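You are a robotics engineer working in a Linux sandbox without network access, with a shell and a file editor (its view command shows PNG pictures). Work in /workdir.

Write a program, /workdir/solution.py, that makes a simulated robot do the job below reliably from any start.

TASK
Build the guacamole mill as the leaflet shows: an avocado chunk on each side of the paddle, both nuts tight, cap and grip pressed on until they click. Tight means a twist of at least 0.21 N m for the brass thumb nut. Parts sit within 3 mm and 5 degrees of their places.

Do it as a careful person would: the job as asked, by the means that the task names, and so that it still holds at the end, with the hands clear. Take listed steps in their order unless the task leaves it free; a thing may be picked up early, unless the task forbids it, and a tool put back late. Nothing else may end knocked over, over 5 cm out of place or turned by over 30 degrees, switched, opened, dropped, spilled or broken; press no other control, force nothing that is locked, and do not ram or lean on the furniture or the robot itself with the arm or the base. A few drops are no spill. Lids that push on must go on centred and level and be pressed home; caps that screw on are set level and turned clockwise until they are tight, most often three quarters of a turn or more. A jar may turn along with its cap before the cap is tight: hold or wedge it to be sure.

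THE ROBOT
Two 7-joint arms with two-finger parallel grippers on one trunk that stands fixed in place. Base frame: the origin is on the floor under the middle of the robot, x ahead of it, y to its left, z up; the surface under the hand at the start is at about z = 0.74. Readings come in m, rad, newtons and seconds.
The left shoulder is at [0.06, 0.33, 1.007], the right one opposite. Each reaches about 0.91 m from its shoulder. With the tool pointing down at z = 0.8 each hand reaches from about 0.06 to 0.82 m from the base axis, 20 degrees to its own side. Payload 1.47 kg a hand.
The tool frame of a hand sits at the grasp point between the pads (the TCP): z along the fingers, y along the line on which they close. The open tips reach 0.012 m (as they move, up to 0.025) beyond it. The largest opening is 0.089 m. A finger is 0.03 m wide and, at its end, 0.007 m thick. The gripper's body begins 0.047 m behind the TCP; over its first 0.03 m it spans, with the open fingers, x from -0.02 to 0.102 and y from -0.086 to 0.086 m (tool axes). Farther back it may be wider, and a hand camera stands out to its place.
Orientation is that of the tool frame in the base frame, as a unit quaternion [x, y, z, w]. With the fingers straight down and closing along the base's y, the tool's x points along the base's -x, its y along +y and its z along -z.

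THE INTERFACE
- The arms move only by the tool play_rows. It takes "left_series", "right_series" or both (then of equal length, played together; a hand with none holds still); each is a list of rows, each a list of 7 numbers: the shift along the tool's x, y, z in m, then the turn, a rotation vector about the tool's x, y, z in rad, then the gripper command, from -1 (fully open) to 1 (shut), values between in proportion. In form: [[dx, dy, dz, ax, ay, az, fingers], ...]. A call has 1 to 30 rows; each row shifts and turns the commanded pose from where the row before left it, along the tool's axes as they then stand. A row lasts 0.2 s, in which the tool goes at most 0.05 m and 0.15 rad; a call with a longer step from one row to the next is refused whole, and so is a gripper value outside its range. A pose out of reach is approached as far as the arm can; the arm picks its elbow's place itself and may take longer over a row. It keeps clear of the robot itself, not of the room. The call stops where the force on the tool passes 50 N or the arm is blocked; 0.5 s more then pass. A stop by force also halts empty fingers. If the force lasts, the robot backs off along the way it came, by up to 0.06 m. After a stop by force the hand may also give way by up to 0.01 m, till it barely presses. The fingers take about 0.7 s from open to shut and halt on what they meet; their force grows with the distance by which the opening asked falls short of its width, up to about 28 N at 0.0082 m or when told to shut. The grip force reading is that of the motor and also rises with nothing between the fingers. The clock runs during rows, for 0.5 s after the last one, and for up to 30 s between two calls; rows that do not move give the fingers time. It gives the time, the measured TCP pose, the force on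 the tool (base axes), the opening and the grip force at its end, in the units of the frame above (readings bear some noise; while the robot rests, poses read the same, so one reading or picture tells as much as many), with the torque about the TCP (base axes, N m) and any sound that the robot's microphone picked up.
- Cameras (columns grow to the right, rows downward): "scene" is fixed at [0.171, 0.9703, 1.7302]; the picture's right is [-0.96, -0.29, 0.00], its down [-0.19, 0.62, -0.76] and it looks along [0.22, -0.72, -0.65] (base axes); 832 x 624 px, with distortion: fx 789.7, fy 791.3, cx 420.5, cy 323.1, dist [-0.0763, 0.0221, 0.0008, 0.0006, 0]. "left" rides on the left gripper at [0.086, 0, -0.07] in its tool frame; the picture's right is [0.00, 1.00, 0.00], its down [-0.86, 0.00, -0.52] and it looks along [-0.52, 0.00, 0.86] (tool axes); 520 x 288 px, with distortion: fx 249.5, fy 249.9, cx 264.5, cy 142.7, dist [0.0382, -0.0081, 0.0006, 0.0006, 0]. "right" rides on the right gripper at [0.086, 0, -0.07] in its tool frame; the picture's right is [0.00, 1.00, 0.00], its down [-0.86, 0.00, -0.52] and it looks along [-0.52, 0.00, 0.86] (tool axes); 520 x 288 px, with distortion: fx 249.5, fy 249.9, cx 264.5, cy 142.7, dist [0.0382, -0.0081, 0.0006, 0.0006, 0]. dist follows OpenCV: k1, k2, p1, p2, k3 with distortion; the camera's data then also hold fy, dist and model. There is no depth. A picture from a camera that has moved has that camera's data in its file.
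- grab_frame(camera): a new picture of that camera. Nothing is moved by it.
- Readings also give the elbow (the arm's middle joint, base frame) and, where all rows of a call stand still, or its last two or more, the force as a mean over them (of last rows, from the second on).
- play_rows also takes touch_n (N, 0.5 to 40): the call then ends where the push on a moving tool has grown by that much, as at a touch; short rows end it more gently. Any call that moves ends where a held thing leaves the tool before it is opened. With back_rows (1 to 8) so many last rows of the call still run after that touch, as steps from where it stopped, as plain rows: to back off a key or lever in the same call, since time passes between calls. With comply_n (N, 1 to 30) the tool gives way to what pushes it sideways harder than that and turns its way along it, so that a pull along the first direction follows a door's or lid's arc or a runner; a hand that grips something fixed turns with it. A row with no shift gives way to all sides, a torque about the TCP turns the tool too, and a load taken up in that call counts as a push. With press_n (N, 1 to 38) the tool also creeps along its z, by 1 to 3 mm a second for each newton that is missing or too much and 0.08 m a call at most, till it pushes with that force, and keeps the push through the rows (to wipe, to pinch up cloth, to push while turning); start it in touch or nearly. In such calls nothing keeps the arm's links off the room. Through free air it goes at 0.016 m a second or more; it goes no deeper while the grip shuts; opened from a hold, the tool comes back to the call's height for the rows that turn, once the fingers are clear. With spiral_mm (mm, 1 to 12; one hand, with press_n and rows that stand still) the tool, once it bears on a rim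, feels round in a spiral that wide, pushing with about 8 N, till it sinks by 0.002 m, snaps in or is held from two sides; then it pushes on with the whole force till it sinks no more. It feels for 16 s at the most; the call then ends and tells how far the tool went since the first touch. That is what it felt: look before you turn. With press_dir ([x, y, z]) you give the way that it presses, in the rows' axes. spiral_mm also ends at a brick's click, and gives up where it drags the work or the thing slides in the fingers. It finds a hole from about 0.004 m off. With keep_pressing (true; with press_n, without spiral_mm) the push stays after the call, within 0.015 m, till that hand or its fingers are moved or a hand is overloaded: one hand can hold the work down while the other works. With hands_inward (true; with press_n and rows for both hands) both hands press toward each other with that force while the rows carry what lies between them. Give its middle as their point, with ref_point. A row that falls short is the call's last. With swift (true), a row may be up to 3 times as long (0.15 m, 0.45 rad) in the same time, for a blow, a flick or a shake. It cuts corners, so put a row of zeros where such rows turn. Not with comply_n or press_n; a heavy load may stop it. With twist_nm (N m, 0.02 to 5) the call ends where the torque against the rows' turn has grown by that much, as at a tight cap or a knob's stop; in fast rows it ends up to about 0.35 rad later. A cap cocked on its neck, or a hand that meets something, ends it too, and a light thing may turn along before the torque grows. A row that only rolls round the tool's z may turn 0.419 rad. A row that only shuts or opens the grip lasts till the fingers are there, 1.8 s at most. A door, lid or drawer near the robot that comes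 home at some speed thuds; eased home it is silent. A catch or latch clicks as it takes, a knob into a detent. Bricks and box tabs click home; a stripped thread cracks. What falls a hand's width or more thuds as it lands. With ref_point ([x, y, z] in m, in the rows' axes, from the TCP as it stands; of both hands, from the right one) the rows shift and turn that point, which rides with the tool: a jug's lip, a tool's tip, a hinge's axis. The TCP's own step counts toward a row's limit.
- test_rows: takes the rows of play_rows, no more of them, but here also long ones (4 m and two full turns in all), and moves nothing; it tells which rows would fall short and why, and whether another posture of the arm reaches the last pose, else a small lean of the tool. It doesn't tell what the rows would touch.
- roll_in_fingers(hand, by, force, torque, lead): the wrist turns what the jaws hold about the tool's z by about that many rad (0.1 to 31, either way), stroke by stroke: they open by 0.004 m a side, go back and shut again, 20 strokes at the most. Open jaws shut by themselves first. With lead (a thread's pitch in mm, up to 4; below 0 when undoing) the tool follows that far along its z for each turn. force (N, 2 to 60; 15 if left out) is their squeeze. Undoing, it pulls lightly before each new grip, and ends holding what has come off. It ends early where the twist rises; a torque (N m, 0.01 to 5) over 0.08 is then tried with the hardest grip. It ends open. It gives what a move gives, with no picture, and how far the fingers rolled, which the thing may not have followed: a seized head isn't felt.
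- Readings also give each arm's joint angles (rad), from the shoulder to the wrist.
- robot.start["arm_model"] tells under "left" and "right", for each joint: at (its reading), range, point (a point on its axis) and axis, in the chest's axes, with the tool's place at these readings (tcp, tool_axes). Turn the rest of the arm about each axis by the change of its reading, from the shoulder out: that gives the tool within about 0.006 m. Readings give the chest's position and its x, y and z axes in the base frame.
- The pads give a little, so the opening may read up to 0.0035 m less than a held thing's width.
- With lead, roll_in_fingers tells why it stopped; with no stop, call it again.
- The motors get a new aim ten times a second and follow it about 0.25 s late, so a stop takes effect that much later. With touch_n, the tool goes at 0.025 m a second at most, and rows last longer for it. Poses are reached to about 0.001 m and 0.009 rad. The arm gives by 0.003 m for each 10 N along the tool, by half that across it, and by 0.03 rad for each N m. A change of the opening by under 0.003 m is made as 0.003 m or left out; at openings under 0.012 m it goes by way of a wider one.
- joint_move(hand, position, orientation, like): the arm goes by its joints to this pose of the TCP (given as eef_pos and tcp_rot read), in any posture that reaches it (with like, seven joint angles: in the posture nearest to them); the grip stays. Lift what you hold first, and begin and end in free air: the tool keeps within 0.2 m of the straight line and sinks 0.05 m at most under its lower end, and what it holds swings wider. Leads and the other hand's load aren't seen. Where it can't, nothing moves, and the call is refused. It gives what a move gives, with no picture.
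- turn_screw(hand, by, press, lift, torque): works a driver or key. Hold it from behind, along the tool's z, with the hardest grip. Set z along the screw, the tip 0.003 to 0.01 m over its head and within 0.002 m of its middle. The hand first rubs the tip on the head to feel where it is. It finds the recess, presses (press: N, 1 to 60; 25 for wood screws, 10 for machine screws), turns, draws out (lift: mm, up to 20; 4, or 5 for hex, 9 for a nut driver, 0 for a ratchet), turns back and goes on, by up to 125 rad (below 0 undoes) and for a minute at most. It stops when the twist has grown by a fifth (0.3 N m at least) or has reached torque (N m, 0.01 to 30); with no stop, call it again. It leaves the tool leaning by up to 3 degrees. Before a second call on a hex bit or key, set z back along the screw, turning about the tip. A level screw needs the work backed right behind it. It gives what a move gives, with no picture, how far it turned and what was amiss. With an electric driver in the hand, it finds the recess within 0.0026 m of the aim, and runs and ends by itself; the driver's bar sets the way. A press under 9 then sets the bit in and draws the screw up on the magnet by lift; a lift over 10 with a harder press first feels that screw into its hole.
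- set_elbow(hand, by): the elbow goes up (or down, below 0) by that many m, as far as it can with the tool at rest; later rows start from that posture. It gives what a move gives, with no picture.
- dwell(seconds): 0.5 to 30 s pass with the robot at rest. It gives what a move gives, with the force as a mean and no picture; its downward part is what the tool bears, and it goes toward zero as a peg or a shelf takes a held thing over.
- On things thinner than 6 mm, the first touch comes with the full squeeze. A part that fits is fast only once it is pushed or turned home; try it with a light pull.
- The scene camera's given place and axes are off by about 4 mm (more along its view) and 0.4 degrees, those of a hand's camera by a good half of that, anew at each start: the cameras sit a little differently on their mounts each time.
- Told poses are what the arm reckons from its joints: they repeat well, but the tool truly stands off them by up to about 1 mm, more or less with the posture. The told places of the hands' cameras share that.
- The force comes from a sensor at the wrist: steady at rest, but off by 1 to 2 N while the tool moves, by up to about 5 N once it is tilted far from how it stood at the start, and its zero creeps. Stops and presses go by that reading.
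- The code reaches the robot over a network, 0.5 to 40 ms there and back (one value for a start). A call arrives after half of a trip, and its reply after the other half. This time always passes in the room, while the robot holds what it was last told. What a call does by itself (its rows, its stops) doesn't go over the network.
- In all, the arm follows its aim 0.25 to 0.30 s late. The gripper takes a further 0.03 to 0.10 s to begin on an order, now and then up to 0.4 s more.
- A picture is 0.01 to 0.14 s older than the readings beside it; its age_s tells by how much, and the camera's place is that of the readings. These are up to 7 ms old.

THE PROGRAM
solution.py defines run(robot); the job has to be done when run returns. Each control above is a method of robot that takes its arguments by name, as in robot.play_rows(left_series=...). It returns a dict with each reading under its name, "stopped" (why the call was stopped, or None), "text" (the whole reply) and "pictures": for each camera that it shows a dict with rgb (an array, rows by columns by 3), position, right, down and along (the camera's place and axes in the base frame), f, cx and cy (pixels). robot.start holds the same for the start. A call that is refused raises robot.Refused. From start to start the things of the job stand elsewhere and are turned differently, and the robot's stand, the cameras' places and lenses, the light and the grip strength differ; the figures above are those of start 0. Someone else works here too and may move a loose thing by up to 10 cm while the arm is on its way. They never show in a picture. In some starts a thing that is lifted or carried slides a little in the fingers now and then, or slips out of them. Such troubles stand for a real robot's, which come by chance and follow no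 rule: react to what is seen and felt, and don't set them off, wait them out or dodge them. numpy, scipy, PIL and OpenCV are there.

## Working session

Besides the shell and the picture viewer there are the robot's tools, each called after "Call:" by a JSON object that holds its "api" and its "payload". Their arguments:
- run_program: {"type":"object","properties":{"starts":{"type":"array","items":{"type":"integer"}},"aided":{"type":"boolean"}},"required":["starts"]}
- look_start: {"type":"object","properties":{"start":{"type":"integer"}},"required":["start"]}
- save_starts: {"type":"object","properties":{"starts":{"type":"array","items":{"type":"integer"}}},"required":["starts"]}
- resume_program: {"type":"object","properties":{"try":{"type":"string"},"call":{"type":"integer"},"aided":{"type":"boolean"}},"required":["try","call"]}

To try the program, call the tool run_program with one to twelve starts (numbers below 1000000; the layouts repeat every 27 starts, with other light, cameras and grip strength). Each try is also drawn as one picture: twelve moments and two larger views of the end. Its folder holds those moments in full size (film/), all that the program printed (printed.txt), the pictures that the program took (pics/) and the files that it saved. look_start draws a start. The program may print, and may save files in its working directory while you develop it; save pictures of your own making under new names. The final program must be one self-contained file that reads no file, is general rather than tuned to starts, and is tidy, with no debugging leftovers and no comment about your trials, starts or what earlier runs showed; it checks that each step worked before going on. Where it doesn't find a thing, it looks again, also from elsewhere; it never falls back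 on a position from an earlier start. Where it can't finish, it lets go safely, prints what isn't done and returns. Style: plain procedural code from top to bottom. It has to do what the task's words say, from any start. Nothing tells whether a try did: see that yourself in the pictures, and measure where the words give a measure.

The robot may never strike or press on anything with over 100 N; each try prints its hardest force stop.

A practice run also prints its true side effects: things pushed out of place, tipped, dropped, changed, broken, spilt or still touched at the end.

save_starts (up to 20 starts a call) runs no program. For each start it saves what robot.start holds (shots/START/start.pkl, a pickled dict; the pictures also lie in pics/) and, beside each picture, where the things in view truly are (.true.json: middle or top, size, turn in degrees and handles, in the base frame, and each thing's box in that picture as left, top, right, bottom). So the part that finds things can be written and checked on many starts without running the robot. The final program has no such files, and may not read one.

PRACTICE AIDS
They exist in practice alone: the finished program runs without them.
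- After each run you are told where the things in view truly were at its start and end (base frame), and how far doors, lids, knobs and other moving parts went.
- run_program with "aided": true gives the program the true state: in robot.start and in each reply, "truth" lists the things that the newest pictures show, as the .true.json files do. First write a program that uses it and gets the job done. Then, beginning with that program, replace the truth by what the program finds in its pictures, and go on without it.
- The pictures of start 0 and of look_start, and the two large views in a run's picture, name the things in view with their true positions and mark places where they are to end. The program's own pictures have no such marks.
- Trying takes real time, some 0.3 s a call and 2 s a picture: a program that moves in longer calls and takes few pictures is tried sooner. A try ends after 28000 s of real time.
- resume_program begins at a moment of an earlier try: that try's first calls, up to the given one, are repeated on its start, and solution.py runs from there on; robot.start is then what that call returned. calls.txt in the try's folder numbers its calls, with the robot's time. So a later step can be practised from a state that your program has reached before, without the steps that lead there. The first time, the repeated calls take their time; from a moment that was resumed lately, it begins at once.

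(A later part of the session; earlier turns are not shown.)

```bash
cd /workdir/dev; cat 10_head.py 20_camera.py 30_arms.py 40_parts.py
```

```text
"""Builds the guacamole mill in the leaflet's order, by sight and by touch."""

import collections
import functools

import cv2
import numpy as np
from scipy.spatial import ConvexHull, cKDTree
from scipy.spatial.transform import Rotation

MM = 0.001
X, Y, Z = np.eye(3)
HANDS = ('right', 'left')
SHOULDERS = {'right': (0.06, -0.33), 'left': (0.06, 0.33)}
STATE = {}


class Setback(Exception):
    """A step did not go as planned."""


# ---------------------------------------------------------------- geometry

def unit(v):
    return np.asarray(v, float) / max(np.linalg.norm(v), 1e-12)


def turn(vector):
    """Rotation matrix of a rotation vector."""
    return cv2.Rodrigues(np.array(vector, float))[0]


def turn_of(matrix):
    """Rotation vector of a rotation matrix."""
    return Rotation.from_matrix(matrix[:3, :3]).as_rotvec()


def frame(place=(0, 0, 0), axes=None):
    pose = np.eye(4)
    pose[:3, 3] = place
    if axes is not None:
        pose[:3, :3] = axes
    return pose


def inverse(pose):
    return np.linalg.inv(pose)


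def apply(pose, points):
    return np.asarray(points, float) @ pose[:3, :3].T + pose[:3, 3]


def shifted(pose, by):
    return frame(pose[:3, 3] + by, pose[:3, :3])


def swing(start, end):
    """The smallest rotation that takes one direction to another."""
    start, end = unit(start), unit(end)
    axis = np.cross(start, end)
    if np.linalg.norm(axis) < 1e-9:
        axis = np.cross(start, X if abs(start[0]) < 0.9 else Y)
    return turn(unit(axis) * np.arccos(np.clip(start @ end, -1, 1)))


def lean_of(pose):
    """Angle between a thing's own z and the vertical, in degrees."""
    return np.degrees(np.arccos(np.clip(pose[2, 2], -1, 1)))


def heading_of(pose):
    level = swing(pose[:3, 2], Z) @ pose[:3, :3]
    return np.arctan2(level[1, 0], level[0, 0])


def wrap(angle, period=2 * np.pi):
    return (angle + period / 2) % period - period / 2


def circle(radius, z, x=0.0, y=0.0):
    count = int(np.clip(1300 * radius, 16, 72))
    angle = (np.arange(count) + 0.5) * 2 * np.pi / count
    return np.c_[x + radius * np.cos(angle), y + radius * np.sin(angle), np.full(count, float(z))]


def lathe(*profile, x=0.0, y=0.0):
    """Points on a turned shape, from (radius, height) pairs; all in mm."""
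    rings = [np.linspace(a, b, int(np.hypot(*np.subtract(a, b)) / 5) + 2) for a, b in zip(profile, profile[1:])]
    return np.vstack([circle(radius * MM, z * MM, x * MM, y * MM) for radius, z in np.vstack(rings or profile)])


def slab(width, length, low, high, corner=0.0, y=0.0, spacing=5):
    """Points in a plate with rounded corners and its length along y; all in mm."""
    grid = np.meshgrid(*[np.linspace(a, b, int((b - a) / spacing) + 2) for a, b in
                         ((-width / 2, width / 2), (-length / 2, length / 2), (low, high))])
    points = np.stack(grid, -1).reshape(-1, 3)
    beyond = points - np.clip(points, *np.outer([-1, 1], [width / 2 - corner, length / 2 - corner, np.inf]))
    points -= beyond * np.maximum(0, 1 - corner / (np.linalg.norm(beyond, axis=1)[:, None] + 1e-9))
    return (points + Y * y) * MM

# ---------------------------------------------------------------- the hand cameras

CAMERA_DIP = 0.5435
CAMERA_MOUNT = frame([0.086, 0, -0.07], turn(-Y * CAMERA_DIP) @ turn(Z * np.pi / 2))
FULL_OPENING = 0.089
# Straight stretches of the outline of one fully open finger, in the tool's axes.
FINGER_EDGES = MM * np.array([
    [[15.0, -51.6, 11.54], [15.0, -47.6, 11.54]], [[9.0, -44.4, 11.15], [-11.0, -44.4, 11.09]],
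    [[-13.88, -44.4, 7.0], [-13.99, -44.4, -12.0]], [[15.0, -52.3, -1.0], [15.0, -52.3, 8.0]],
    [[15.0, -53.28, -22.0], [15.0, -53.23, -8.0]]])


def tip_reach(opening):
    """How far the finger tips reach beyond the TCP at an opening."""
    return np.sqrt(0.055 ** 2 - (opening / 2 - 0.009) ** 2) - 0.0305


def make_view(hand, picture, opening, mount):
    """A picture freed of its distortion, with the poses of its tool and its camera."""
    lens = np.array([[picture['f'], 0, picture['cx']], [0, picture['fy'], picture['cy']], [0, 0, 1]])
    maps = cv2.initUndistortRectifyMap(lens, np.array(picture['dist'], float), None, lens,
                                       picture['rgb'].shape[1::-1], cv2.CV_32FC1)
    image = cv2.remap(picture['rgb'].astype(np.float32), *maps, cv2.INTER_CUBIC, borderMode=cv2.BORDER_REPLICATE)
    axes = Rotation.from_matrix(np.array([picture['right'], picture['down'], picture['along']]).T).as_matrix()
    tool = frame(picture['position'], axes) @ inverse(CAMERA_MOUNT)
    return {'image': cv2.GaussianBlur(np.maximum(image, 0), (0, 0), 0.7), 'lens': lens, 'tool': tool,
            'eye': tool @ mount, 'hand': hand, 'opening': opening, 'maps': {}}


def project(view, points):
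    local = (np.asarray(points, float) - view['eye'][:3, 3]) @ view['eye'][:3, :3]
    return local[..., :2] / np.maximum(local[..., 2:], 0.01) * np.diag(view['lens'])[:2] + view['lens'][:2, 2]


def rays(view, pixels):
    flat = (np.asarray(pixels, float) - view['lens'][:2, 2]) / np.diag(view['lens'])[:2]
    return np.concatenate([flat, np.ones_like(flat[..., :1])], -1) @ view['eye'][:3, :3].T


def on_level(view, pixels, z):
    """Where the rays of pixels meet the level plane at height z."""
    way = rays(view, pixels)
    return view['eye'][:3, 3] + way * (z - view['eye'][2, 3]) / np.minimum(way[..., 2:], -1e-6)


def sample(image, pixels):
    pixels = np.asarray(pixels, np.float32)
    return cv2.remap(image, pixels[..., 0], pixels[..., 1], cv2.INTER_LINEAR, borderMode=cv2.BORDER_REPLICATE)


def visible(view, points, margin=1.2 * MM):
    """Which points lie inside the picture and not behind a finger."""
    pixels = project(view, points)
    height, width = view['image'].shape[:2]
    seen = (pixels > 5).all(1) & (pixels < [width - 6, height - 6]).all(1)
    to_tool = inverse(view['tool'])
    eye = apply(to_tool, view['eye'][:3, 3])
    way = apply(to_tool, points) - eye + 1e-9
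    for low, high in finger_boxes(view['opening']):
        a, b = (low - margin - eye) / way, (high + margin - eye) / way
        enter, leave = np.minimum(a, b).max(1), np.maximum(a, b).min(1)
        seen &= (enter > leave) | (enter > 1)
    return seen


def finger_boxes(opening):
    """Both fingers as boxes (low corner, high corner) in the tool's axes."""
    half, tip = opening / 2, tip_reach(opening)
    one = np.array([[[-0.015, half, tip - 0.011], [0.015, half + 0.0075, tip]],
                    [[-0.016, half, tip - 0.045], [0.016, half + 0.0135, tip - 0.011]],
                    [[-0.013, half - 0.001, -0.06], [0.013, half + 0.028, tip - 0.041]]])
    return np.concatenate([one, np.sort(one * [1, -1, 1], axis=1)])


def find_edges(view, pixels, normals, reach, likeness):
    """Along each outward normal: the offset of the edge at which likeness falls, and its strength."""
    steps = np.arange(-reach - 3, reach + 3.01, 0.5)
    line = pixels[:, None] + steps[None, :, None] * normals[:, None]
    colour = sample(view['image'], line)
    slope = np.linalg.norm(colour[:, 3:] - colour[:, :-3], axis=2)
    like = sample(likeness, line)
    fall = np.maximum(like[:, :-7] - like[:, 7:], 0)
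    slope, middle = slope[:, 2:-2], steps[:-7] + 1.75
    peak = np.zeros(slope.shape, bool)
    peak[:, 1:-1] = (slope[:, 1:-1] >= slope[:, :-2]) & (slope[:, 1:-1] >= slope[:, 2:])
    score = peak * fall * np.minimum(slope / 10, 1) * np.exp(-0.5 * (middle / (reach + 1)) ** 2)
    best, row = np.clip(score.argmax(1), 1, slope.shape[1] - 2), np.arange(len(pixels))
    before, at, after = slope[row, best - 1], slope[row, best], slope[row, best + 1]
    fine = np.clip((before - after) / (2 * (before - 2 * at + after) - 1e-6), -0.5, 0.5)
    return middle[best] + 0.5 * fine, score[row, best]


def edge_rows(view, spots, pixels, normals, reach, likeness):
    """For spots on an outline: their place, their edge's offset for a shift along each axis, its offset and strength."""
    slopes = [((project(view, spots + 1e-4 * axis) - pixels) * normals).sum(1) / 1e-4 for axis in np.eye(3)]
    return np.c_[spots, np.transpose(slopes), np.transpose(find_edges(view, pixels, normals, reach, likeness))]


def finger_rows(view, reach):
    """The edge rows of the fully open fingers."""
    ends = apply(view['tool'], np.concatenate([FINGER_EDGES, FINGER_EDGES[:, ::-1] * [1, -1, 1]]))
    spots = np.linspace(ends[:, 0], ends[:, 1], 8).reshape(-1, 3)
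    pixels = project(view, spots)
    normals = (project(view, spots + 0.01 * np.tile(ends[:, 1] - ends[:, 0], (8, 1))) - pixels)[:, ::-1] * [1, -1]
    normals /= np.linalg.norm(normals, axis=1)[:, None]
    return edge_rows(view, spots, pixels, normals, reach, -np.log(view['image'].mean(2) + 10))


def effect_on(rows, centre, axes):
    """How the offsets of edge rows change with a shift along some axes and a turn about them."""
    return np.c_[rows[:, 3:6] @ axes, np.cross(rows[:, :3] - centre, rows[:, 3:6]) @ axes]


def robust_step(change, offsets, weights, spread, so_far, reach):
    """Least squares step that explains the edge offsets, with strays weighed down and a prior."""
    step = np.zeros(len(spread))
    for scale in np.maximum([reach / 2, reach / 4, reach / 8, reach / 8], 0.4):
        weight = weights / (1 + ((offsets - change @ step) / scale) ** 2) ** 1.5 / 0.3 ** 2
        normal = change.T @ (change * weight[:, None]) + np.diag(spread ** -2.0)
        step = np.linalg.solve(normal, change.T @ (weight * offsets) - so_far / spread ** 2)
    return step, offsets - change @ step



# ---------------------------------------------------------------- the arms

def command(name, **arguments):
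    """Calls one of the robot's controls and keeps its readings."""
    try:
        reply = getattr(STATE['robot'], name)(**arguments)
    except STATE['robot'].Refused as refusal:
        raise Setback(f'the robot refused a call: {refusal}') from refusal
    STATE['readings'].update(reply)
    STATE['heard'] += reply.get('heard') or ''
    return reply


def reading(hand, name):
    return np.array(STATE['readings'][f'{hand}_{name}'], float)


def tool_pose(hand):
    return frame(reading(hand, 'eef_pos'), Rotation.from_quat(reading(hand, 'tcp_rot')).as_matrix())


def pointing_down(heading, pitch=0.0):
    """Tool axes with the camera toward a heading; a pitch tips the fingers to the camera's side."""
    return turn(Z * heading) @ np.diag([1.0, -1, -1]) @ turn(Y * pitch)


def arm_frames(hand, angles):
    """For rows of joint angles: the tool's poses, and each joint's point and axis."""
    model = {key: np.array(value, float) for key, value in STATE['robot'].start['arm_model'][hand].items()}
    axes = np.tile(np.eye(3), (len(angles), 1, 1))
    shift = np.tile(np.array(STATE['robot'].start['chest position'], float), (len(angles), 1))
    points, directions = [], []
    for point, axis, change in zip(model['point'], model['axis'], (angles - model['at']).T):
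        points.append(axes @ point + shift)
        directions.append(axes @ axis)
        axes = axes @ Rotation.from_rotvec(np.outer(change, unit(axis))).as_matrix()
        shift = points[-1] - axes @ point
    poses = np.tile(np.eye(4), (len(angles), 1, 1))
    poses[:, :3, :3], poses[:, :3, 3] = axes @ model['tool_axes'].T, axes @ model['tcp'] + shift
    return poses, np.stack(points, 1), np.stack(directions, 1)


def postures(hand, goals, near=None):
    """Joint angles, with the elbow up, for many tool poses, and which of them the arm takes with ease."""
    goals = np.array(goals)
    angles = np.zeros((len(goals), 7)) + ([0, 0, 0, 2, 0, 1.2, 0] if near is None else near)
    if near is None:
        outward = goals[:, :3, 3] - [*SHOULDERS[hand], 0]
        level = goals[:, 2, 2] > -0.1
        angles[level, 4] = 2 * np.sign(np.cross(outward, goals[:, :3, 2])[level, 2]) * (1 if hand == 'right' else -1)
    for count in range(40):
        poses, points, axes = arm_frames(hand, angles)
        twist = Rotation.from_matrix(goals[:, :3, :3] @ poses[:, :3, :3].transpose(0, 2, 1)).as_rotvec()
        miss = np.hstack([goals[:, :3, 3] - poses[:, :3, 3], 0.3 * twist])
        effect = np.concatenate([np.cross(axes, poses[:, None, :3, 3] - points), 0.3 * axes], 2)
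        effect[:, 2] = 0
        if count < 6 and near is None:
            effect[:, 4] = 0
        pull = np.linalg.solve(effect.transpose(0, 2, 1) @ effect + 2e-4 * np.eye(6), miss[..., None])
        step = (effect @ pull)[..., 0]
        angles += step / np.maximum(1, np.abs(step / [0.4, 0.4, 1, 0.4, 0.3, 0.4, 1.5]).max(1))[:, None]
        if count > 6 and np.abs(step).max() < 1e-3:
            break
    if near is None:
        angles[:, 6] = wrap(angles[:, 6])
    low, high = np.array([-2.0, -1.8, -3, 0.12, -2.8, -0.5, -3.25]), np.array([2.0, 1.8, 3, 3.1, 2.8, 2.9, 3.25])
    ease = np.linalg.svd(effect, compute_uv=False)[:, 5]
    good = (np.linalg.norm(miss, axis=1) < MM) & (angles > low).all(1) & (angles < high).all(1)
    return angles, good & (ease > np.where(angles[:, 3] < 0.8, 0.018, 0.028))


def rows_between(start, end, fingers, stride):
    way, spin = end[:3, 3] - start[:3, 3], turn_of(inverse(start) @ end)
    count = int(max(1, np.ceil(np.linalg.norm(way) / stride), np.ceil(np.linalg.norm(spin) / 0.1)))
    return [[*(way / count @ start[:3, :3] @ turn(spin * row / count)).tolist(), *(spin / count).tolist(), fingers]
            for row in range(count)]


def play(hand, rows, **options):
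    """Plays rows; returns why they were stopped, or None."""
    for first in range(0, len(rows), 30):
        stopped = command('play_rows', **{f'{hand}_series': rows[first:first + 30]}, **options)['stopped']
        if stopped:
            return stopped
    return None


def note_aim(hand, goal, stopped):
    """Keeps the commanded pose, from which the next rows count."""
    astray = np.linalg.norm(tool_pose(hand)[:3, 3] - goal[:3, 3]) > 0.01
    STATE['aim'][hand] = tool_pose(hand) if stopped or astray else goal


def move(hand, *goals, stride=0.025, **options):
    """Takes the tool in straight lines through some poses; returns why it was stopped, or None."""
    path = [STATE['aim'][hand], *goals]
    stopped = play(hand, [row for start, end in zip(path, goals)
                          for row in rows_between(start, end, STATE['fingers'][hand], stride)], **options)
    note_aim(hand, goals[-1], stopped)
    return stopped


def go(hand, *goals, **options):
    """A move through free air."""
    stopped = move(hand, *goals, **options)
    if stopped:
        raise Setback(f'the {hand} hand was {stopped}')


def lift(hand, height, stride=0.015):
    go(hand, shifted(STATE['aim'][hand], Z * height), stride=stride)


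def stand_still(hand, rows=2, **options):
    """Plays rows that do not move the tool, for what the options do."""
    reply = command('play_rows', **{f'{hand}_series': [[0, 0, 0, 0, 0, 0, STATE['fingers'][hand]]] * rows}, **options)
    STATE['aim'][hand] = tool_pose(hand) if options else STATE['aim'][hand]
    return reply


def set_opening(hand, opening):
    fingers = float(np.clip(1 - 2 * opening / FULL_OPENING, -1, 1))
    if fingers != STATE['fingers'][hand]:
        STATE['fingers'][hand] = fingers
        stand_still(hand, 1)


def swing_to(hand, goal, angles):
    """Takes the tool to a pose by the arm's joints, or, where that is refused, by rows along the same way."""
    try:
        stopped = command('joint_move', hand=hand, position=goal[:3, 3].tolist(),
                          orientation=Rotation.from_matrix(goal[:3, :3]).as_quat().tolist(),
                          like=np.clip(angles, -2.95, [3.1] * 6 + [2.95]).tolist())['stopped']
        note_aim(hand, goal, stopped)
    except Setback:
        now = reading(hand, 'joint angles')
        path = arm_frames(hand, np.linspace(now, angles, int(np.abs(angles - now).max() / 0.09) + 2))[0]
        stopped = move(hand, *path[1:-1], goal) or STATE['aim'][hand] is not goal and 'short of its goal'
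    if stopped:
        raise Setback(f'the {hand} hand was {stopped}')


def look(hand):
    picture = command('grab_frame', camera=hand)['pictures'][hand]
    return make_view(hand, picture, float(reading(hand, 'width')), STATE['mount'][hand])


def get_ready(robot):
    STATE.update(robot=robot, readings=dict(robot.start), aim={}, fingers={}, mount={}, wood={}, parts=[], battens=[],
                 held=None, plan=None, heard='', failed=collections.Counter())
    STATE['least gap'] = 1.5 * MM
    for hand in HANDS:
        STATE['aim'][hand], STATE['fingers'][hand] = tool_pose(hand), -1.0
        STATE['mount'][hand] = calibrate([make_view(hand, robot.start['pictures'][hand], FULL_OPENING, CAMERA_MOUNT)])


# ---------------------------------------------------------------- the parts

TABLE_TOP, BOARD_TOP = 0.74, 0.752
ROD_Y, ROD_TOP = 0.092, 0.199
# Some flat parts lie on two battens each: their length and their places along the part (mm).
BATTENS = {'deck': (120, (-71, 71)), 'bridge': (40, (-50, 50)), 'crank': (36, (-66, 3))}
# The bench round the mill, in the axes of its base: the board's corners, the table's near edge and the wall.
BOARD_LOW, BOARD_HIGH = np.array([-0.225, -0.43]), np.array([0.105, 0.43])
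TABLE_EDGE, WALL = -0.254, -0.575


def corners(points):
    flat = np.ptp(points[:, 2]) == 0
    return points[ConvexHull(points[:, :2] if flat else points).vertices]


def edge(colour, points, inward=False, within=None):
    """An outline to be seen in pictures: a colour ends at a convex piece, or inward at a hole, within a rim."""
    return {'colour': colour, 'points': corners(points), 'inward': inward, 'within': within}


def describe(colour, solids, edges=None, body=None, holes=(), turns=24, flips=False, rests=(), count=1):
    """A kind of part, with its origin under its middle and its z up as it sits in the mill.

    Its main colour shows on some convex solids, less some holes. It looks the same in so many turns about z.
    Rests are the leans in degrees and the levels at which it may be found, besides upright on board or table."""
    body = np.vstack(solids) if body is None else np.vstack(body)
    return {'colour': colour, 'solids': [corners(solid) for solid in solids], 'body': body, 'turns': turns,
            'edges': edges or [edge(colour, solid) for solid in solids], 'holes': holes, 'flips': flips,
            'rests': (*rests, (0, BOARD_TOP), (0, TABLE_TOP)), 'count': count, 'height': body[:, 2].max(),
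            'middle': (np.vstack(solids).min(0) + np.vstack(solids).max(0)) / 2}


def top_face(points):
    return points[points[:, 2] == points[:, 2].max()]


def spacer(colour, length):
    tube = lathe((10, 0), (10, length))
    return describe(colour, [tube], [edge(colour, tube), *[edge('dark', lathe((4.6, z))) for z in (0, length)]],
                    flips=True, rests=LYING, count=2)


LYING, UPTURNED = [(90, BOARD_TOP), (90, TABLE_TOP)], [(180, BOARD_TOP), (180, TABLE_TOP)]
TIPPED, ON_BATTENS = [(11, TABLE_TOP)], [(0, BOARD_TOP + 9 * MM)]
BASE, RODS = slab(150, 230, 0, 22, corner=3, spacing=9), [lathe((4, 22), (4, 199), y=y) for y in (-92, 92)]
LEAFLET = apply(frame(axes=turn(Y * 0.63)), slab(2, 420, 0, 325, spacing=12))
BOWL = lathe((30, 0), (30, 4), (37, 7), (48, 14), (55, 22), (60, 35), (62.5, 56))
DECK, DECK_HOLE = slab(144, 224, 0, 12, corner=12), lathe((55, 0), (55, 12))
HOPPER, HOPPER_RIM = lathe((53.5, 0), (53.5, 18), (61, 18), (61, 21), (55, 21), (64, 66)), lathe((61.5, 66))
SIEVE, SIEVE_HUB = lathe((50, 0), (50, 3), (0.1, 3)), lathe((11, 3), (11, 19))
BLADES = [slab(3, 94, 0.5, 27.5), lathe((11, 16), (11, 28))]
SHAFT = [lathe((5, 28), (5, 106)), lathe((4, 106), (4, 118)), lathe((2.4, 118), (2.4, 128))]
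CHUNK = MM * np.array([[share * np.cos(a) - 14.5, y, share * np.sin(a)] for y in np.linspace(-21, 21, 8)
                       for share in (0, 15, 29 * np.sqrt(1 - ((y - 7) / 50) ** 2)) for a in np.linspace(0, 1.57, 9)])
BRIDGE = slab(30, 220, 0, 14, corner=8, spacing=3)
CRANK, CRANK_PIN = slab(24, 88, 0, 12, corner=8, y=-31, spacing=3), lathe((4, 12), (4, 32), y=-62)
KEYHOLE, PIN_TOP = top_face(slab(6.2, 8.2, 0, 12)), lathe((2, 32), y=-62)
NUT_HEAD, NUT_COLLAR = lathe((14.7, 5), (14.7, 14)), lathe((8, 0), (8, 5))
KINDS = {
    'base': describe('red', [BASE], [edge('red', slab(150, 230, 1.5, 20, 3)), edge('brass', lathe((40, 24.4))),
                                     *[edge('steel', rod) for rod in RODS]], [BASE, *RODS], turns=2),
    'leaflet': describe('paper', [LEAFLET], turns=1),
    'bowl': describe('blue', [BOWL], body=[BOWL, BOWL * [0.95, 0.95, 1]], rests=TIPPED),
    'deck': describe('red', [DECK], [edge('lit red', slab(144, 224, 10.4, 10.4, 12)), edge('lit red', top_face(DECK_HOLE), True),
                                     *[edge('lit red', lathe((4.7, 12), y=y), True) for y in (-92, 92)]],
                     [DECK[np.hypot(DECK[:, 0], DECK[:, 1]) > 55 * MM], DECK_HOLE], [DECK_HOLE],
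                     turns=2, rests=ON_BATTENS),
    'hopper': describe('grey', [lathe((65.5, 66))],
                       [edge('grey', lathe((64, 66))), edge('grey', HOPPER_RIM, True),
                        edge('grey', lathe((51, 3)), within=HOPPER_RIM), edge('grey', lathe((45, 3)), True, HOPPER_RIM)],
                       [HOPPER, lathe((45, 3), (51, 3), (51, 18), (61.5, 66))], [lathe((60, 66))], rests=TIPPED),
    'sieve': describe('grey', [SIEVE], [edge('grey', SIEVE), edge('brass', SIEVE_HUB), edge('dark', lathe((4.6, 19)))],
                      [SIEVE, SIEVE_HUB], rests=TIPPED),
    'paddle': describe('green', BLADES, [*[edge('green', p) for p in BLADES], *[edge('steel', p) for p in SHAFT]],
                       BLADES + SHAFT, turns=2),
    'bridge': describe('red', [BRIDGE], [edge('lit red', slab(30, 220, 12.4, 12.4, 8)), edge('lit red', lathe((5.5, 14)), True),
                                         *[edge('lit red', lathe((4.7, 14), y=y), True) for y in (-92, 92)]],
                       turns=2, rests=ON_BATTENS),
    'crank': describe('black', [CRANK], [edge('black', CRANK), edge('lit black', top_face(CRANK)),
                                         edge('dark', KEYHOLE), edge('light', CRANK_PIN)],
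                      [CRANK, CRANK_PIN], turns=1, rests=ON_BATTENS),
    'long spacer': spacer('black', 75),
    'short spacer': spacer('green', 60),
    'chunk': describe('avocado', [CHUNK], [edge('yellow', CHUNK)], turns=1, count=2),
    'nut': describe('brass', [NUT_HEAD, NUT_COLLAR],
                    [edge('brass', NUT_HEAD), edge('brass', NUT_COLLAR), *[edge('dark', lathe((4.6, z))) for z in (0, 14)]],
                    rests=[*LYING, *UPTURNED, (30, TABLE_TOP), (55, TABLE_TOP)], count=2),
    'grip': describe('green', [lathe((9, 0), (11.7, 6), (13, 20), (13, 29), (8, 35))], rests=LYING),
    'cap': describe('brass', [lathe((9, 0), (9, 14), (6, 18))], rests=LYING),
    # Not parts, but the spots by which paddle and crank are measured where they have to meet.
    'shaft': describe('light', [lathe((4.8, 106))], count=0),
    'keyhole': describe('dark', [KEYHOLE], count=0),
}


def off_board(points):
    """How far some points lie beyond the board's edge; before the mill is found, all count as on the board."""
    if 'bench' not in STATE:
        return np.full(np.shape(points)[:-1], -1.0)
    local = apply(inverse(STATE['bench']), points)[..., :2]
    return np.maximum(BOARD_LOW - local, local - BOARD_HIGH).max(-1)


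def ground(points):
    """Height of the board or the table under some points."""
    return np.where(off_board(points) < 0, BOARD_TOP, TABLE_TOP)


def middle_of(part):
    return apply(part['pose'], KINDS[part['kind']]['middle'])


def body_of(part):
    return apply(part['pose'], KINDS[part['kind']]['body'])
```

```bash
cd /workdir/dev; cat 50_seeing.py
```

```text
# ---------------------------------------------------------------- seeing the parts

def ramp(value, start, end):
    return np.clip((value - start) / (end - start), 0, 1)


def likeness(view, colour):
    """For each pixel, how much it looks like a colour, judged against the wood as that camera last saw it from above."""
    if not view['maps']:
        logs = np.log(cv2.GaussianBlur(view['image'], (0, 0), 0.6) + 6)
        shades = np.stack([logs.mean(2), logs[..., 0] - logs[..., 1], logs[..., 1] - logs[..., 2]])
        wood = (np.abs(shades[1] - 0.24) < 0.12) & (np.abs(shades[2] - 0.5) < 0.2) & (shades[0] > np.median(shades[0]))
        if wood.mean() > 0.03 and view['eye'][2, 2] < -0.6:
            STATE['wood'][view['hand']] = np.median(shades[:, wood], 1)
        usual = STATE['wood'].get(view['hand'], [np.percentile(shades[0], 80), 0.23, 0.47])
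        light, red, yellow = shades - np.float32(usual)[:, None, None]
        ripe = ramp(yellow + red + 0.7 * light, -0.1, 0.1)
        glare = ramp(view['image'][..., 1], 195, 220) * ramp(light, 0.15, 0.3) * ramp(yellow, -0.44, -0.36)
        view['maps'] = {
            'red': ramp(red - 0.6 * yellow, 0.06, 0.2) * ramp(red, -0.04, 0.05) * ramp(light, -1.9, -1.4),
            'green': ramp(red, -0.03, -0.12) * ramp(yellow - 2 * red, 0.15, 0.35) * (1 - ripe),
            'avocado': ramp(red, 0.04, -0.08) * ramp(yellow, 0.15, 0.4) * ripe,
            'brass': np.maximum(ramp(yellow, 0.17, 0.45) * ramp(red, -0.14, -0.04), glare),
            'blue': ramp(yellow + red, -0.45, -0.85),
            'black': ramp(light + 2 * np.minimum(yellow + red, 0), -0.7, -1.15) * ramp(yellow + red, 0.22, 0.05)
            * ramp(yellow + red, -0.95, -0.7) * ramp(red, -0.36, -0.26),
            'grey': ramp(yellow + red, -0.1, -0.3) * ramp(yellow + red, -0.95, -0.7) * ramp(light, -0.9, -0.5),
            'paper': ramp(yellow + red, -0.1, -0.25) * ramp(light, -1.0, -0.6),
            'steel': ramp(yellow + red + 0.15 * light, 0.0, -0.25),
            'yellow': ramp(yellow, 0.17, 0.5), 'light': ramp(light, -1.0, 0.3), 'dark': ramp(light, -0.7, -2.4)}
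        view['maps']['lit red'] = view['maps']['red'] * ramp(light, -1.4, -0.3)
        view['maps']['lit black'] = view['maps']['black'] * ramp(light, -1.8, -0.7)
    return view['maps'][colour]


def outline(view, points):
    """Spots along the outline of a convex piece, their pixels and outward normals, and the outline itself."""
    pixels = project(view, points)
    ring = cv2.convexHull(pixels.astype(np.float32), returnPoints=False)[:, 0]
    edges = pixels[np.roll(ring, -1)] - pixels[ring]
    lengths = np.linalg.norm(edges, axis=1) + 1e-9
    ends = np.cumsum(lengths)
    marks = np.linspace(0, ends[-1], int(np.clip(ends[-1] / 3, 8, 200)), endpoint=False)
    edge = np.searchsorted(ends, marks, 'right')
    back = ((ends[edge] - marks) / lengths[edge])[:, None]
    spots = points[ring[edge]] * back + points[np.roll(ring, -1)[edge]] * (1 - back)
    normals = edges[edge, ::-1] * [1, -1] / lengths[edge, None]
    return spots, project(view, spots), normals, pixels[ring].astype(np.float32)


def depth_in(ring, pixels):
    """How far some pixels lie inside a convex outline."""
    normals = (np.roll(ring, -1, 0) - ring)[:, ::-1] * [1, -1]
    normals /= np.linalg.norm(normals, axis=1)[:, None] + 1e-9
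    return ((ring * normals).sum(1) - pixels @ normals.T).min(1)


def contours(view, kind, pose):
    """The visible stretches of a part's edges: (colour, spots, pixels, normals away from the colour) for each."""
    edges = KINDS[kind]['edges']
    lines = [outline(view, apply(pose, piece['points'])) for piece in edges]
    found = []
    for piece, (spots, pixels, normals, _) in zip(edges, lines):
        seen = visible(view, spots)
        for ring in view.get('hidden', ()):
            seen &= depth_in(ring, pixels) < -2
        if np.ptp(piece['points'][:, 2]) == 0:
            seen &= unit(view['eye'][:3, 3] - spots[0]) @ pose[:3, 2] * (1 if piece['points'][0, 2] else -1) > 0.3
        if piece['within'] is not None:
            seen &= depth_in(outline(view, apply(pose, piece['within']))[3], pixels) > 2
        for other, line in zip(edges, lines):
            if other is not piece and other['colour'] == piece['colour'] and np.ptp(other['points'][:, 2]) > 0:
                seen &= piece['inward'] | (depth_in(line[3], pixels) < -1)
        if seen.any():
            found.append((piece['colour'], spots[seen], pixels[seen], normals[seen] * (-1 if piece['inward'] else 1)))
    return found


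def nudged(pose, centre, axes, change):
    """A pose shifted and turned about a centre, along the given axes."""
    spin = turn(axes @ change[3:6])
    return frame(centre + spin @ (pose[:3, 3] - centre) + axes @ change[:3], spin @ pose[:3, :3])


def part_rows(view, kind, pose, reach):
    """The edge rows of a part, each with a last entry that is 0 on shiny steel and 1 on plain colours."""
    rows = [np.c_[edge_rows(view, *line, reach, likeness(view, colour)), np.full(len(line[0]), colour != 'steel')]
            for colour, *line in contours(view, kind, pose)]
    rows = np.vstack(rows or [np.zeros((0, 9))])
    rows[:, 7] = ramp(rows[:, 7], 0.05, 0.4)
    return rows


def fit(kind, pose, views, shift, tip, axes=np.eye(3), centre=None, reaches=(8, 4, 2)):
    """Lays a part's outline on the edges in some pictures, with the doubt about its place (mm) and turn (degrees).

    Returns the pose, and the share of its visible outline that lies on edges of its colour."""
    spread = np.r_[np.multiply(shift, MM), np.radians(tip), 0.4] + 1e-6
    centre = apply(pose, KINDS[kind]['middle']) if centre is None else centre
    change, share = np.zeros(7), 0.0
    for reach in reaches:
        now = nudged(pose, centre, axes, change)
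        rows = np.vstack([part_rows(view, kind, now, reach) for view in views])
        offsets, strength, plain = rows[:, 6:].T
        if plain.sum() < 8:
            return now, 0.0
        effect = np.c_[effect_on(rows, centre + axes @ change[:3], axes), np.ones(len(rows))]
        weights = strength * (0.3 + 0.7 * plain) * min(0.25, 30 / len(rows))
        step, misses = robust_step(effect, offsets - change[6], weights, spread, change, reach)
        change += step
        share = np.average(strength * (np.abs(misses) < 1.5), weights=plain)
    return nudged(pose, centre, axes, change), share


def sharpness(kind, pose, views):
    """How closely a part's outline follows the edges in some pictures, from 0 to 1."""
    rows = np.vstack([part_rows(view, kind, pose, 2) for view in views])
    if len(rows) < 4:
        return 0.0
    offsets, strength, plain = rows[:, 6:].T
    near = np.exp(-((offsets - np.clip(np.median(offsets), -0.5, 0.5)) / 0.7) ** 2)
    return np.average(strength * near, weights=0.3 + 0.7 * plain)


def calibrate(views, parts=()):
    """The camera's true mount on the tool, from where the open fingers and some level parts show in its pictures."""
    spread = np.r_[1.1 * MM, 1.1 * MM, 2.5 * MM, [0.0035] * 3, 0.3, np.tile([0.004, 0.004, 0.03, 0.4], len(parts))]
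    error = np.zeros(len(spread))
    for reach in (14, 8, 4, 3, 3):
        effects, offsets, weights = [], [], []
        for view in views:
            view['eye'] = view['tool'] @ CAMERA_MOUNT @ frame(error[:3], turn(error[3:6]))
            found = [(finger_rows(view, reach), 6, None)]
            for index, part in enumerate(parts if reach < 5 else ()):
                x, y, spin = error[7 + 4 * index:10 + 4 * index]
                pose = nudged(part['pose'], middle_of(part), np.eye(3), [x, y, 0, 0, 0, spin])
                found.append((part_rows(view, part['kind'], pose, reach), 10 + 4 * index, middle_of(part)))
            for rows, column, centre in found:
                effect = np.zeros((len(rows), len(error)))
                effect[:, :6], effect[:, column] = -effect_on(rows, view['eye'][:3, 3], view['eye'][:3, :3]), 1
                if centre is not None:
                    effect[:, column - 3:column] = effect_on(rows, centre, np.eye(3))[:, [0, 1, 5]]
                effects.append(effect)
                offsets.append(rows[:, 6] - error[column])
                weights.append((rows[:, 7] > 0.2) / len(views) if centre is None else 0.04 * rows[:, 7] * rows[:, 8])
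        error += robust_step(np.vstack(effects), np.hstack(offsets), np.hstack(weights), spread, error, reach)[0]
    return CAMERA_MOUNT @ frame(error[:3], turn(error[3:6]))





def clear_pixels(view):
    """The pixels that look at the table top and not at a finger, the mill or the leaflet."""
    if 'clear' not in view:
        height, width = view['image'].shape[:2]
        mask = np.zeros((height, width), np.uint8)
        mask[4:-4, 4:-4] = 1
        if 'bench' in STATE:
            spots = on_level(view, np.stack(np.meshgrid(np.arange(width), np.arange(height)), -1), TABLE_TOP)
            local = apply(inverse(STATE['bench']), spots)
            mask &= (local[..., 0] > TABLE_EDGE + 3 * MM) & (local[..., 1] > WALL + 10 * MM)
        for low, high in finger_boxes(view['opening']):
            box = np.stack(np.meshgrid(*np.transpose([low - 1.5 * MM, high + 1.5 * MM])), -1).reshape(-1, 3)
            cv2.fillConvexPoly(mask, cv2.convexHull(project(view, apply(view['tool'], box)).astype(np.int32)), 0)
        for part in STATE['parts']:
            if part['placed']:
                for solid in KINDS[part['kind']]['solids'] if part['kind'] == 'base' else [KINDS[part['kind']]['body']]:
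                    cv2.fillConvexPoly(mask, cv2.convexHull(np.int32(project(view, apply(part['pose'], solid)))), 0)
        view['clear'] = mask.astype(np.float32)
    return view['clear']


def silhouette(kind, to_pixels, size):
    """A part's main colour as a mask, and a band beside it."""
    shape = np.zeros(size, np.uint8)
    for value, pieces in ((1, KINDS[kind]['solids']), (0, KINDS[kind]['holes'])):
        for piece in pieces:
            cv2.fillConvexPoly(shape, cv2.convexHull(np.int32(to_pixels(piece) * 16)), value, shift=4)
    return shape, cv2.dilate(shape, np.ones((13, 13))) - cv2.dilate(shape, np.ones((3, 3)))


def cover(kind, pose, views):
    """How well a part's shape covers a patch of its colour and no more, from 0 to 1."""
    scores, weights = [0.0], [0.1]
    for view in views:
        points = apply(pose, np.vstack(KINDS[kind]['solids']))
        pixels = project(view, points)
        low, high = np.int32(np.maximum([pixels.min(0) - 8, pixels.max(0) + 9], 0))
        window = np.s_[low[1]:high[1], low[0]:high[0]]
        clear, like = clear_pixels(view)[window], likeness(view, KINDS[kind]['colour'])[window]
        if clear.any():
            inside, beside = silhouette(kind, lambda piece: project(view, apply(pose, piece)) - low, clear.shape) * clear
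            scores.append((like * inside).sum() / (inside.sum() + 1) - 1.5 * (like * beside).sum() / (beside.sum() + 1))
            weights.append(sample(clear_pixels(view), pixels[None]).mean() ** 2)
    return np.average(scores, weights=weights)


def resting(kind, middle, heading, lean, level):
    """The pose of a part with its middle over a spot and its lowest point on a level."""
    axes = turn(Z * heading) @ turn(Y * np.radians(lean))
    pose = frame(middle - axes @ KINDS[kind]['middle'], axes)
    return shifted(pose, Z * (level - apply(pose, KINDS[kind]['body'])[:, 2].min()))


def is_tipped(pose):
    return 4 < lean_of(pose) < 80


def can_rest(kind, pose):
    """Whether a part could stay so: on the board, on the table, or tipped over the board's edge."""
    points = apply(pose, KINDS[kind]['body'])
    beyond, height = off_board(points), points[:, 2] - BOARD_TOP
    if height.min() > -4 * MM:
        return off_board(apply(pose, KINDS[kind]['middle'])) < 5 * MM
    return beyond[height < -3 * MM].min() > -5 * MM and (not is_tipped(pose) or np.hypot(beyond, height).min() < 6 * MM)


def mosaic(views, colour, z):
    """A colour's likeness on a level plane, as the mean over some pictures, and the spots of its cells."""
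    spots = np.stack(np.meshgrid(np.arange(0.12, 0.92, 0.002), np.arange(-0.76, 0.6, 0.002), [z]), -1)[:, :, 0]
    total, weight = 0, 1e-3
    for view in views:
        pixels = project(view, spots)
        clear = sample(clear_pixels(view), pixels)
        total, weight = total + clear * sample(likeness(view, colour), pixels), weight + clear
    return np.float32(total / weight), spots


def seeds(kind, views, lean):
    """The spots and headings at which the shape of a kind of part, seen from above, matches its colour."""
    poses = [resting(kind, np.zeros(3), heading, lean, BOARD_TOP - 4 * MM)
             for heading in np.arange(0, np.pi, np.pi / 12 if lean or KINDS[kind]['turns'] < 3 else np.pi)]
    like, spots = mosaic(views, KINDS[kind]['colour'], apply(poses[0], KINDS[kind]['middle'])[2])
    half = int(np.ptp(np.vstack(KINDS[kind]['solids']), axis=0).max() / 0.003) + 8
    matches = []
    for pose in poses:
        inside, beside = silhouette(kind, lambda piece: apply(pose, piece)[:, :2] / 0.002 + half, (2 * half + 1,) * 2)
        kernel = np.float32(inside / inside.sum() - 0.8 * beside / beside.sum())
        matches.append(cv2.filter2D(like, -1, kernel, borderType=cv2.BORDER_CONSTANT))
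    best = cv2.GaussianBlur(np.max(matches, 0), (0, 0), 1)
    peaks = np.argwhere((best == cv2.dilate(best, np.ones((13, 13)))) & (best > max(0.15, 0.35 * best.max())))
    return [(spots[row, column], np.argmax([match[row, column] for match in matches]) * np.pi / 12)
            for row, column in sorted(peaks, key=lambda peak: -best[tuple(peak)])[:8]]


def settle(kind, pose, views, shift=8, reaches=(8, 4, 2)):
    """Fits a part that rests on the bench; returns its pose and how well it shows."""
    axes = turn(Z * np.arctan2(pose[1, 2], pose[0, 2]))
    points = apply(pose, KINDS[kind]['body'])
    if is_tipped(pose):
        pose, share = fit(kind, pose, views, (shift, shift, 0.3), (3, 10, 15), axes, points[points[:, 2].argmin()], reaches)
    else:
        to_level = min([level - points[:, 2].min() for _, level in KINDS[kind]['rests']], key=abs)
        tip = (0.1, 0.5, 15) if lean_of(pose) > 45 else (0.1, 0.1, 10)
        pose, share = fit(kind, shifted(pose, Z * to_level), views, (shift, shift, 0.3), tip, axes, None, reaches)
    return pose, (share + cover(kind, pose, views)) / 2 - 0.04 * (is_tipped(pose) or lean_of(pose) > 100)


def sightings(kind, views):
    """Where a kind of part seems to be in some pictures, as new parts."""
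    found = []
    for lying in {lean == 90 for lean, _ in KINDS[kind]['rests']}:
        for spot, angle in seeds(kind, views, 90 * lying):
            for lean, level in [rest for rest in KINDS[kind]['rests'] if (rest[0] == 90) == lying]:
                count = 8 if lean % 180 else 1 if KINDS[kind]['turns'] > 2 else 4
                poses = [resting(kind, spot, angle + 2 * np.pi * k / count, lean, level) for k in range(count)]
                scores = [cover(kind, pose, views) if can_rest(kind, pose) else 0 for pose in poses]
                for index in np.argsort(scores)[-2:]:
                    if scores[index] > 0.05:
                        pose, score = settle(kind, poses[index], views)
                        if score > 0.4 and can_rest(kind, pose):
                            found.append({'kind': kind, 'pose': pose, 'score': score, 'placed': False})
    return found


def overlap(part, other):
    apart = np.linalg.norm(middle_of(other) - middle_of(part))
    return apart < 0.017 or apart < 0.15 and min(np.linalg.norm(body_of(one) - middle_of(two), axis=1).min()
                                                 for one, two in ((part, other), (other, part))) < 0.008


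def sort_out(found, known):
    """Of some sightings, the best set in which none overlaps another or a known part and no kind is too many."""
    found = sorted([part for part in found if not any(overlap(part, other) for other in known)], key=lambda part: -part['score'])
    kinds, clash = [part['kind'] for part in found], functools.cache(lambda a, b: overlap(found[a], found[b]))

    def greedy(order):
        taken = []
        for index in order:
            room = KINDS[kinds[index]]['count'] - sum(other['kind'] == kinds[index] for other in known)
            if sum(kinds[other] == kinds[index] for other in taken) < room and not any(clash(index, other) for other in taken):
                taken.append(index)
        return taken

    best = greedy(range(len(found)))
    for first in sorted(kinds.index(kind) for kind in set(kinds)):
        best = max(best, greedy([first, *best, *range(len(found))]), key=lambda taken: sum(found[k]['score'] - 0.3 for k in taken))
    return [found[index] for index in best]
```

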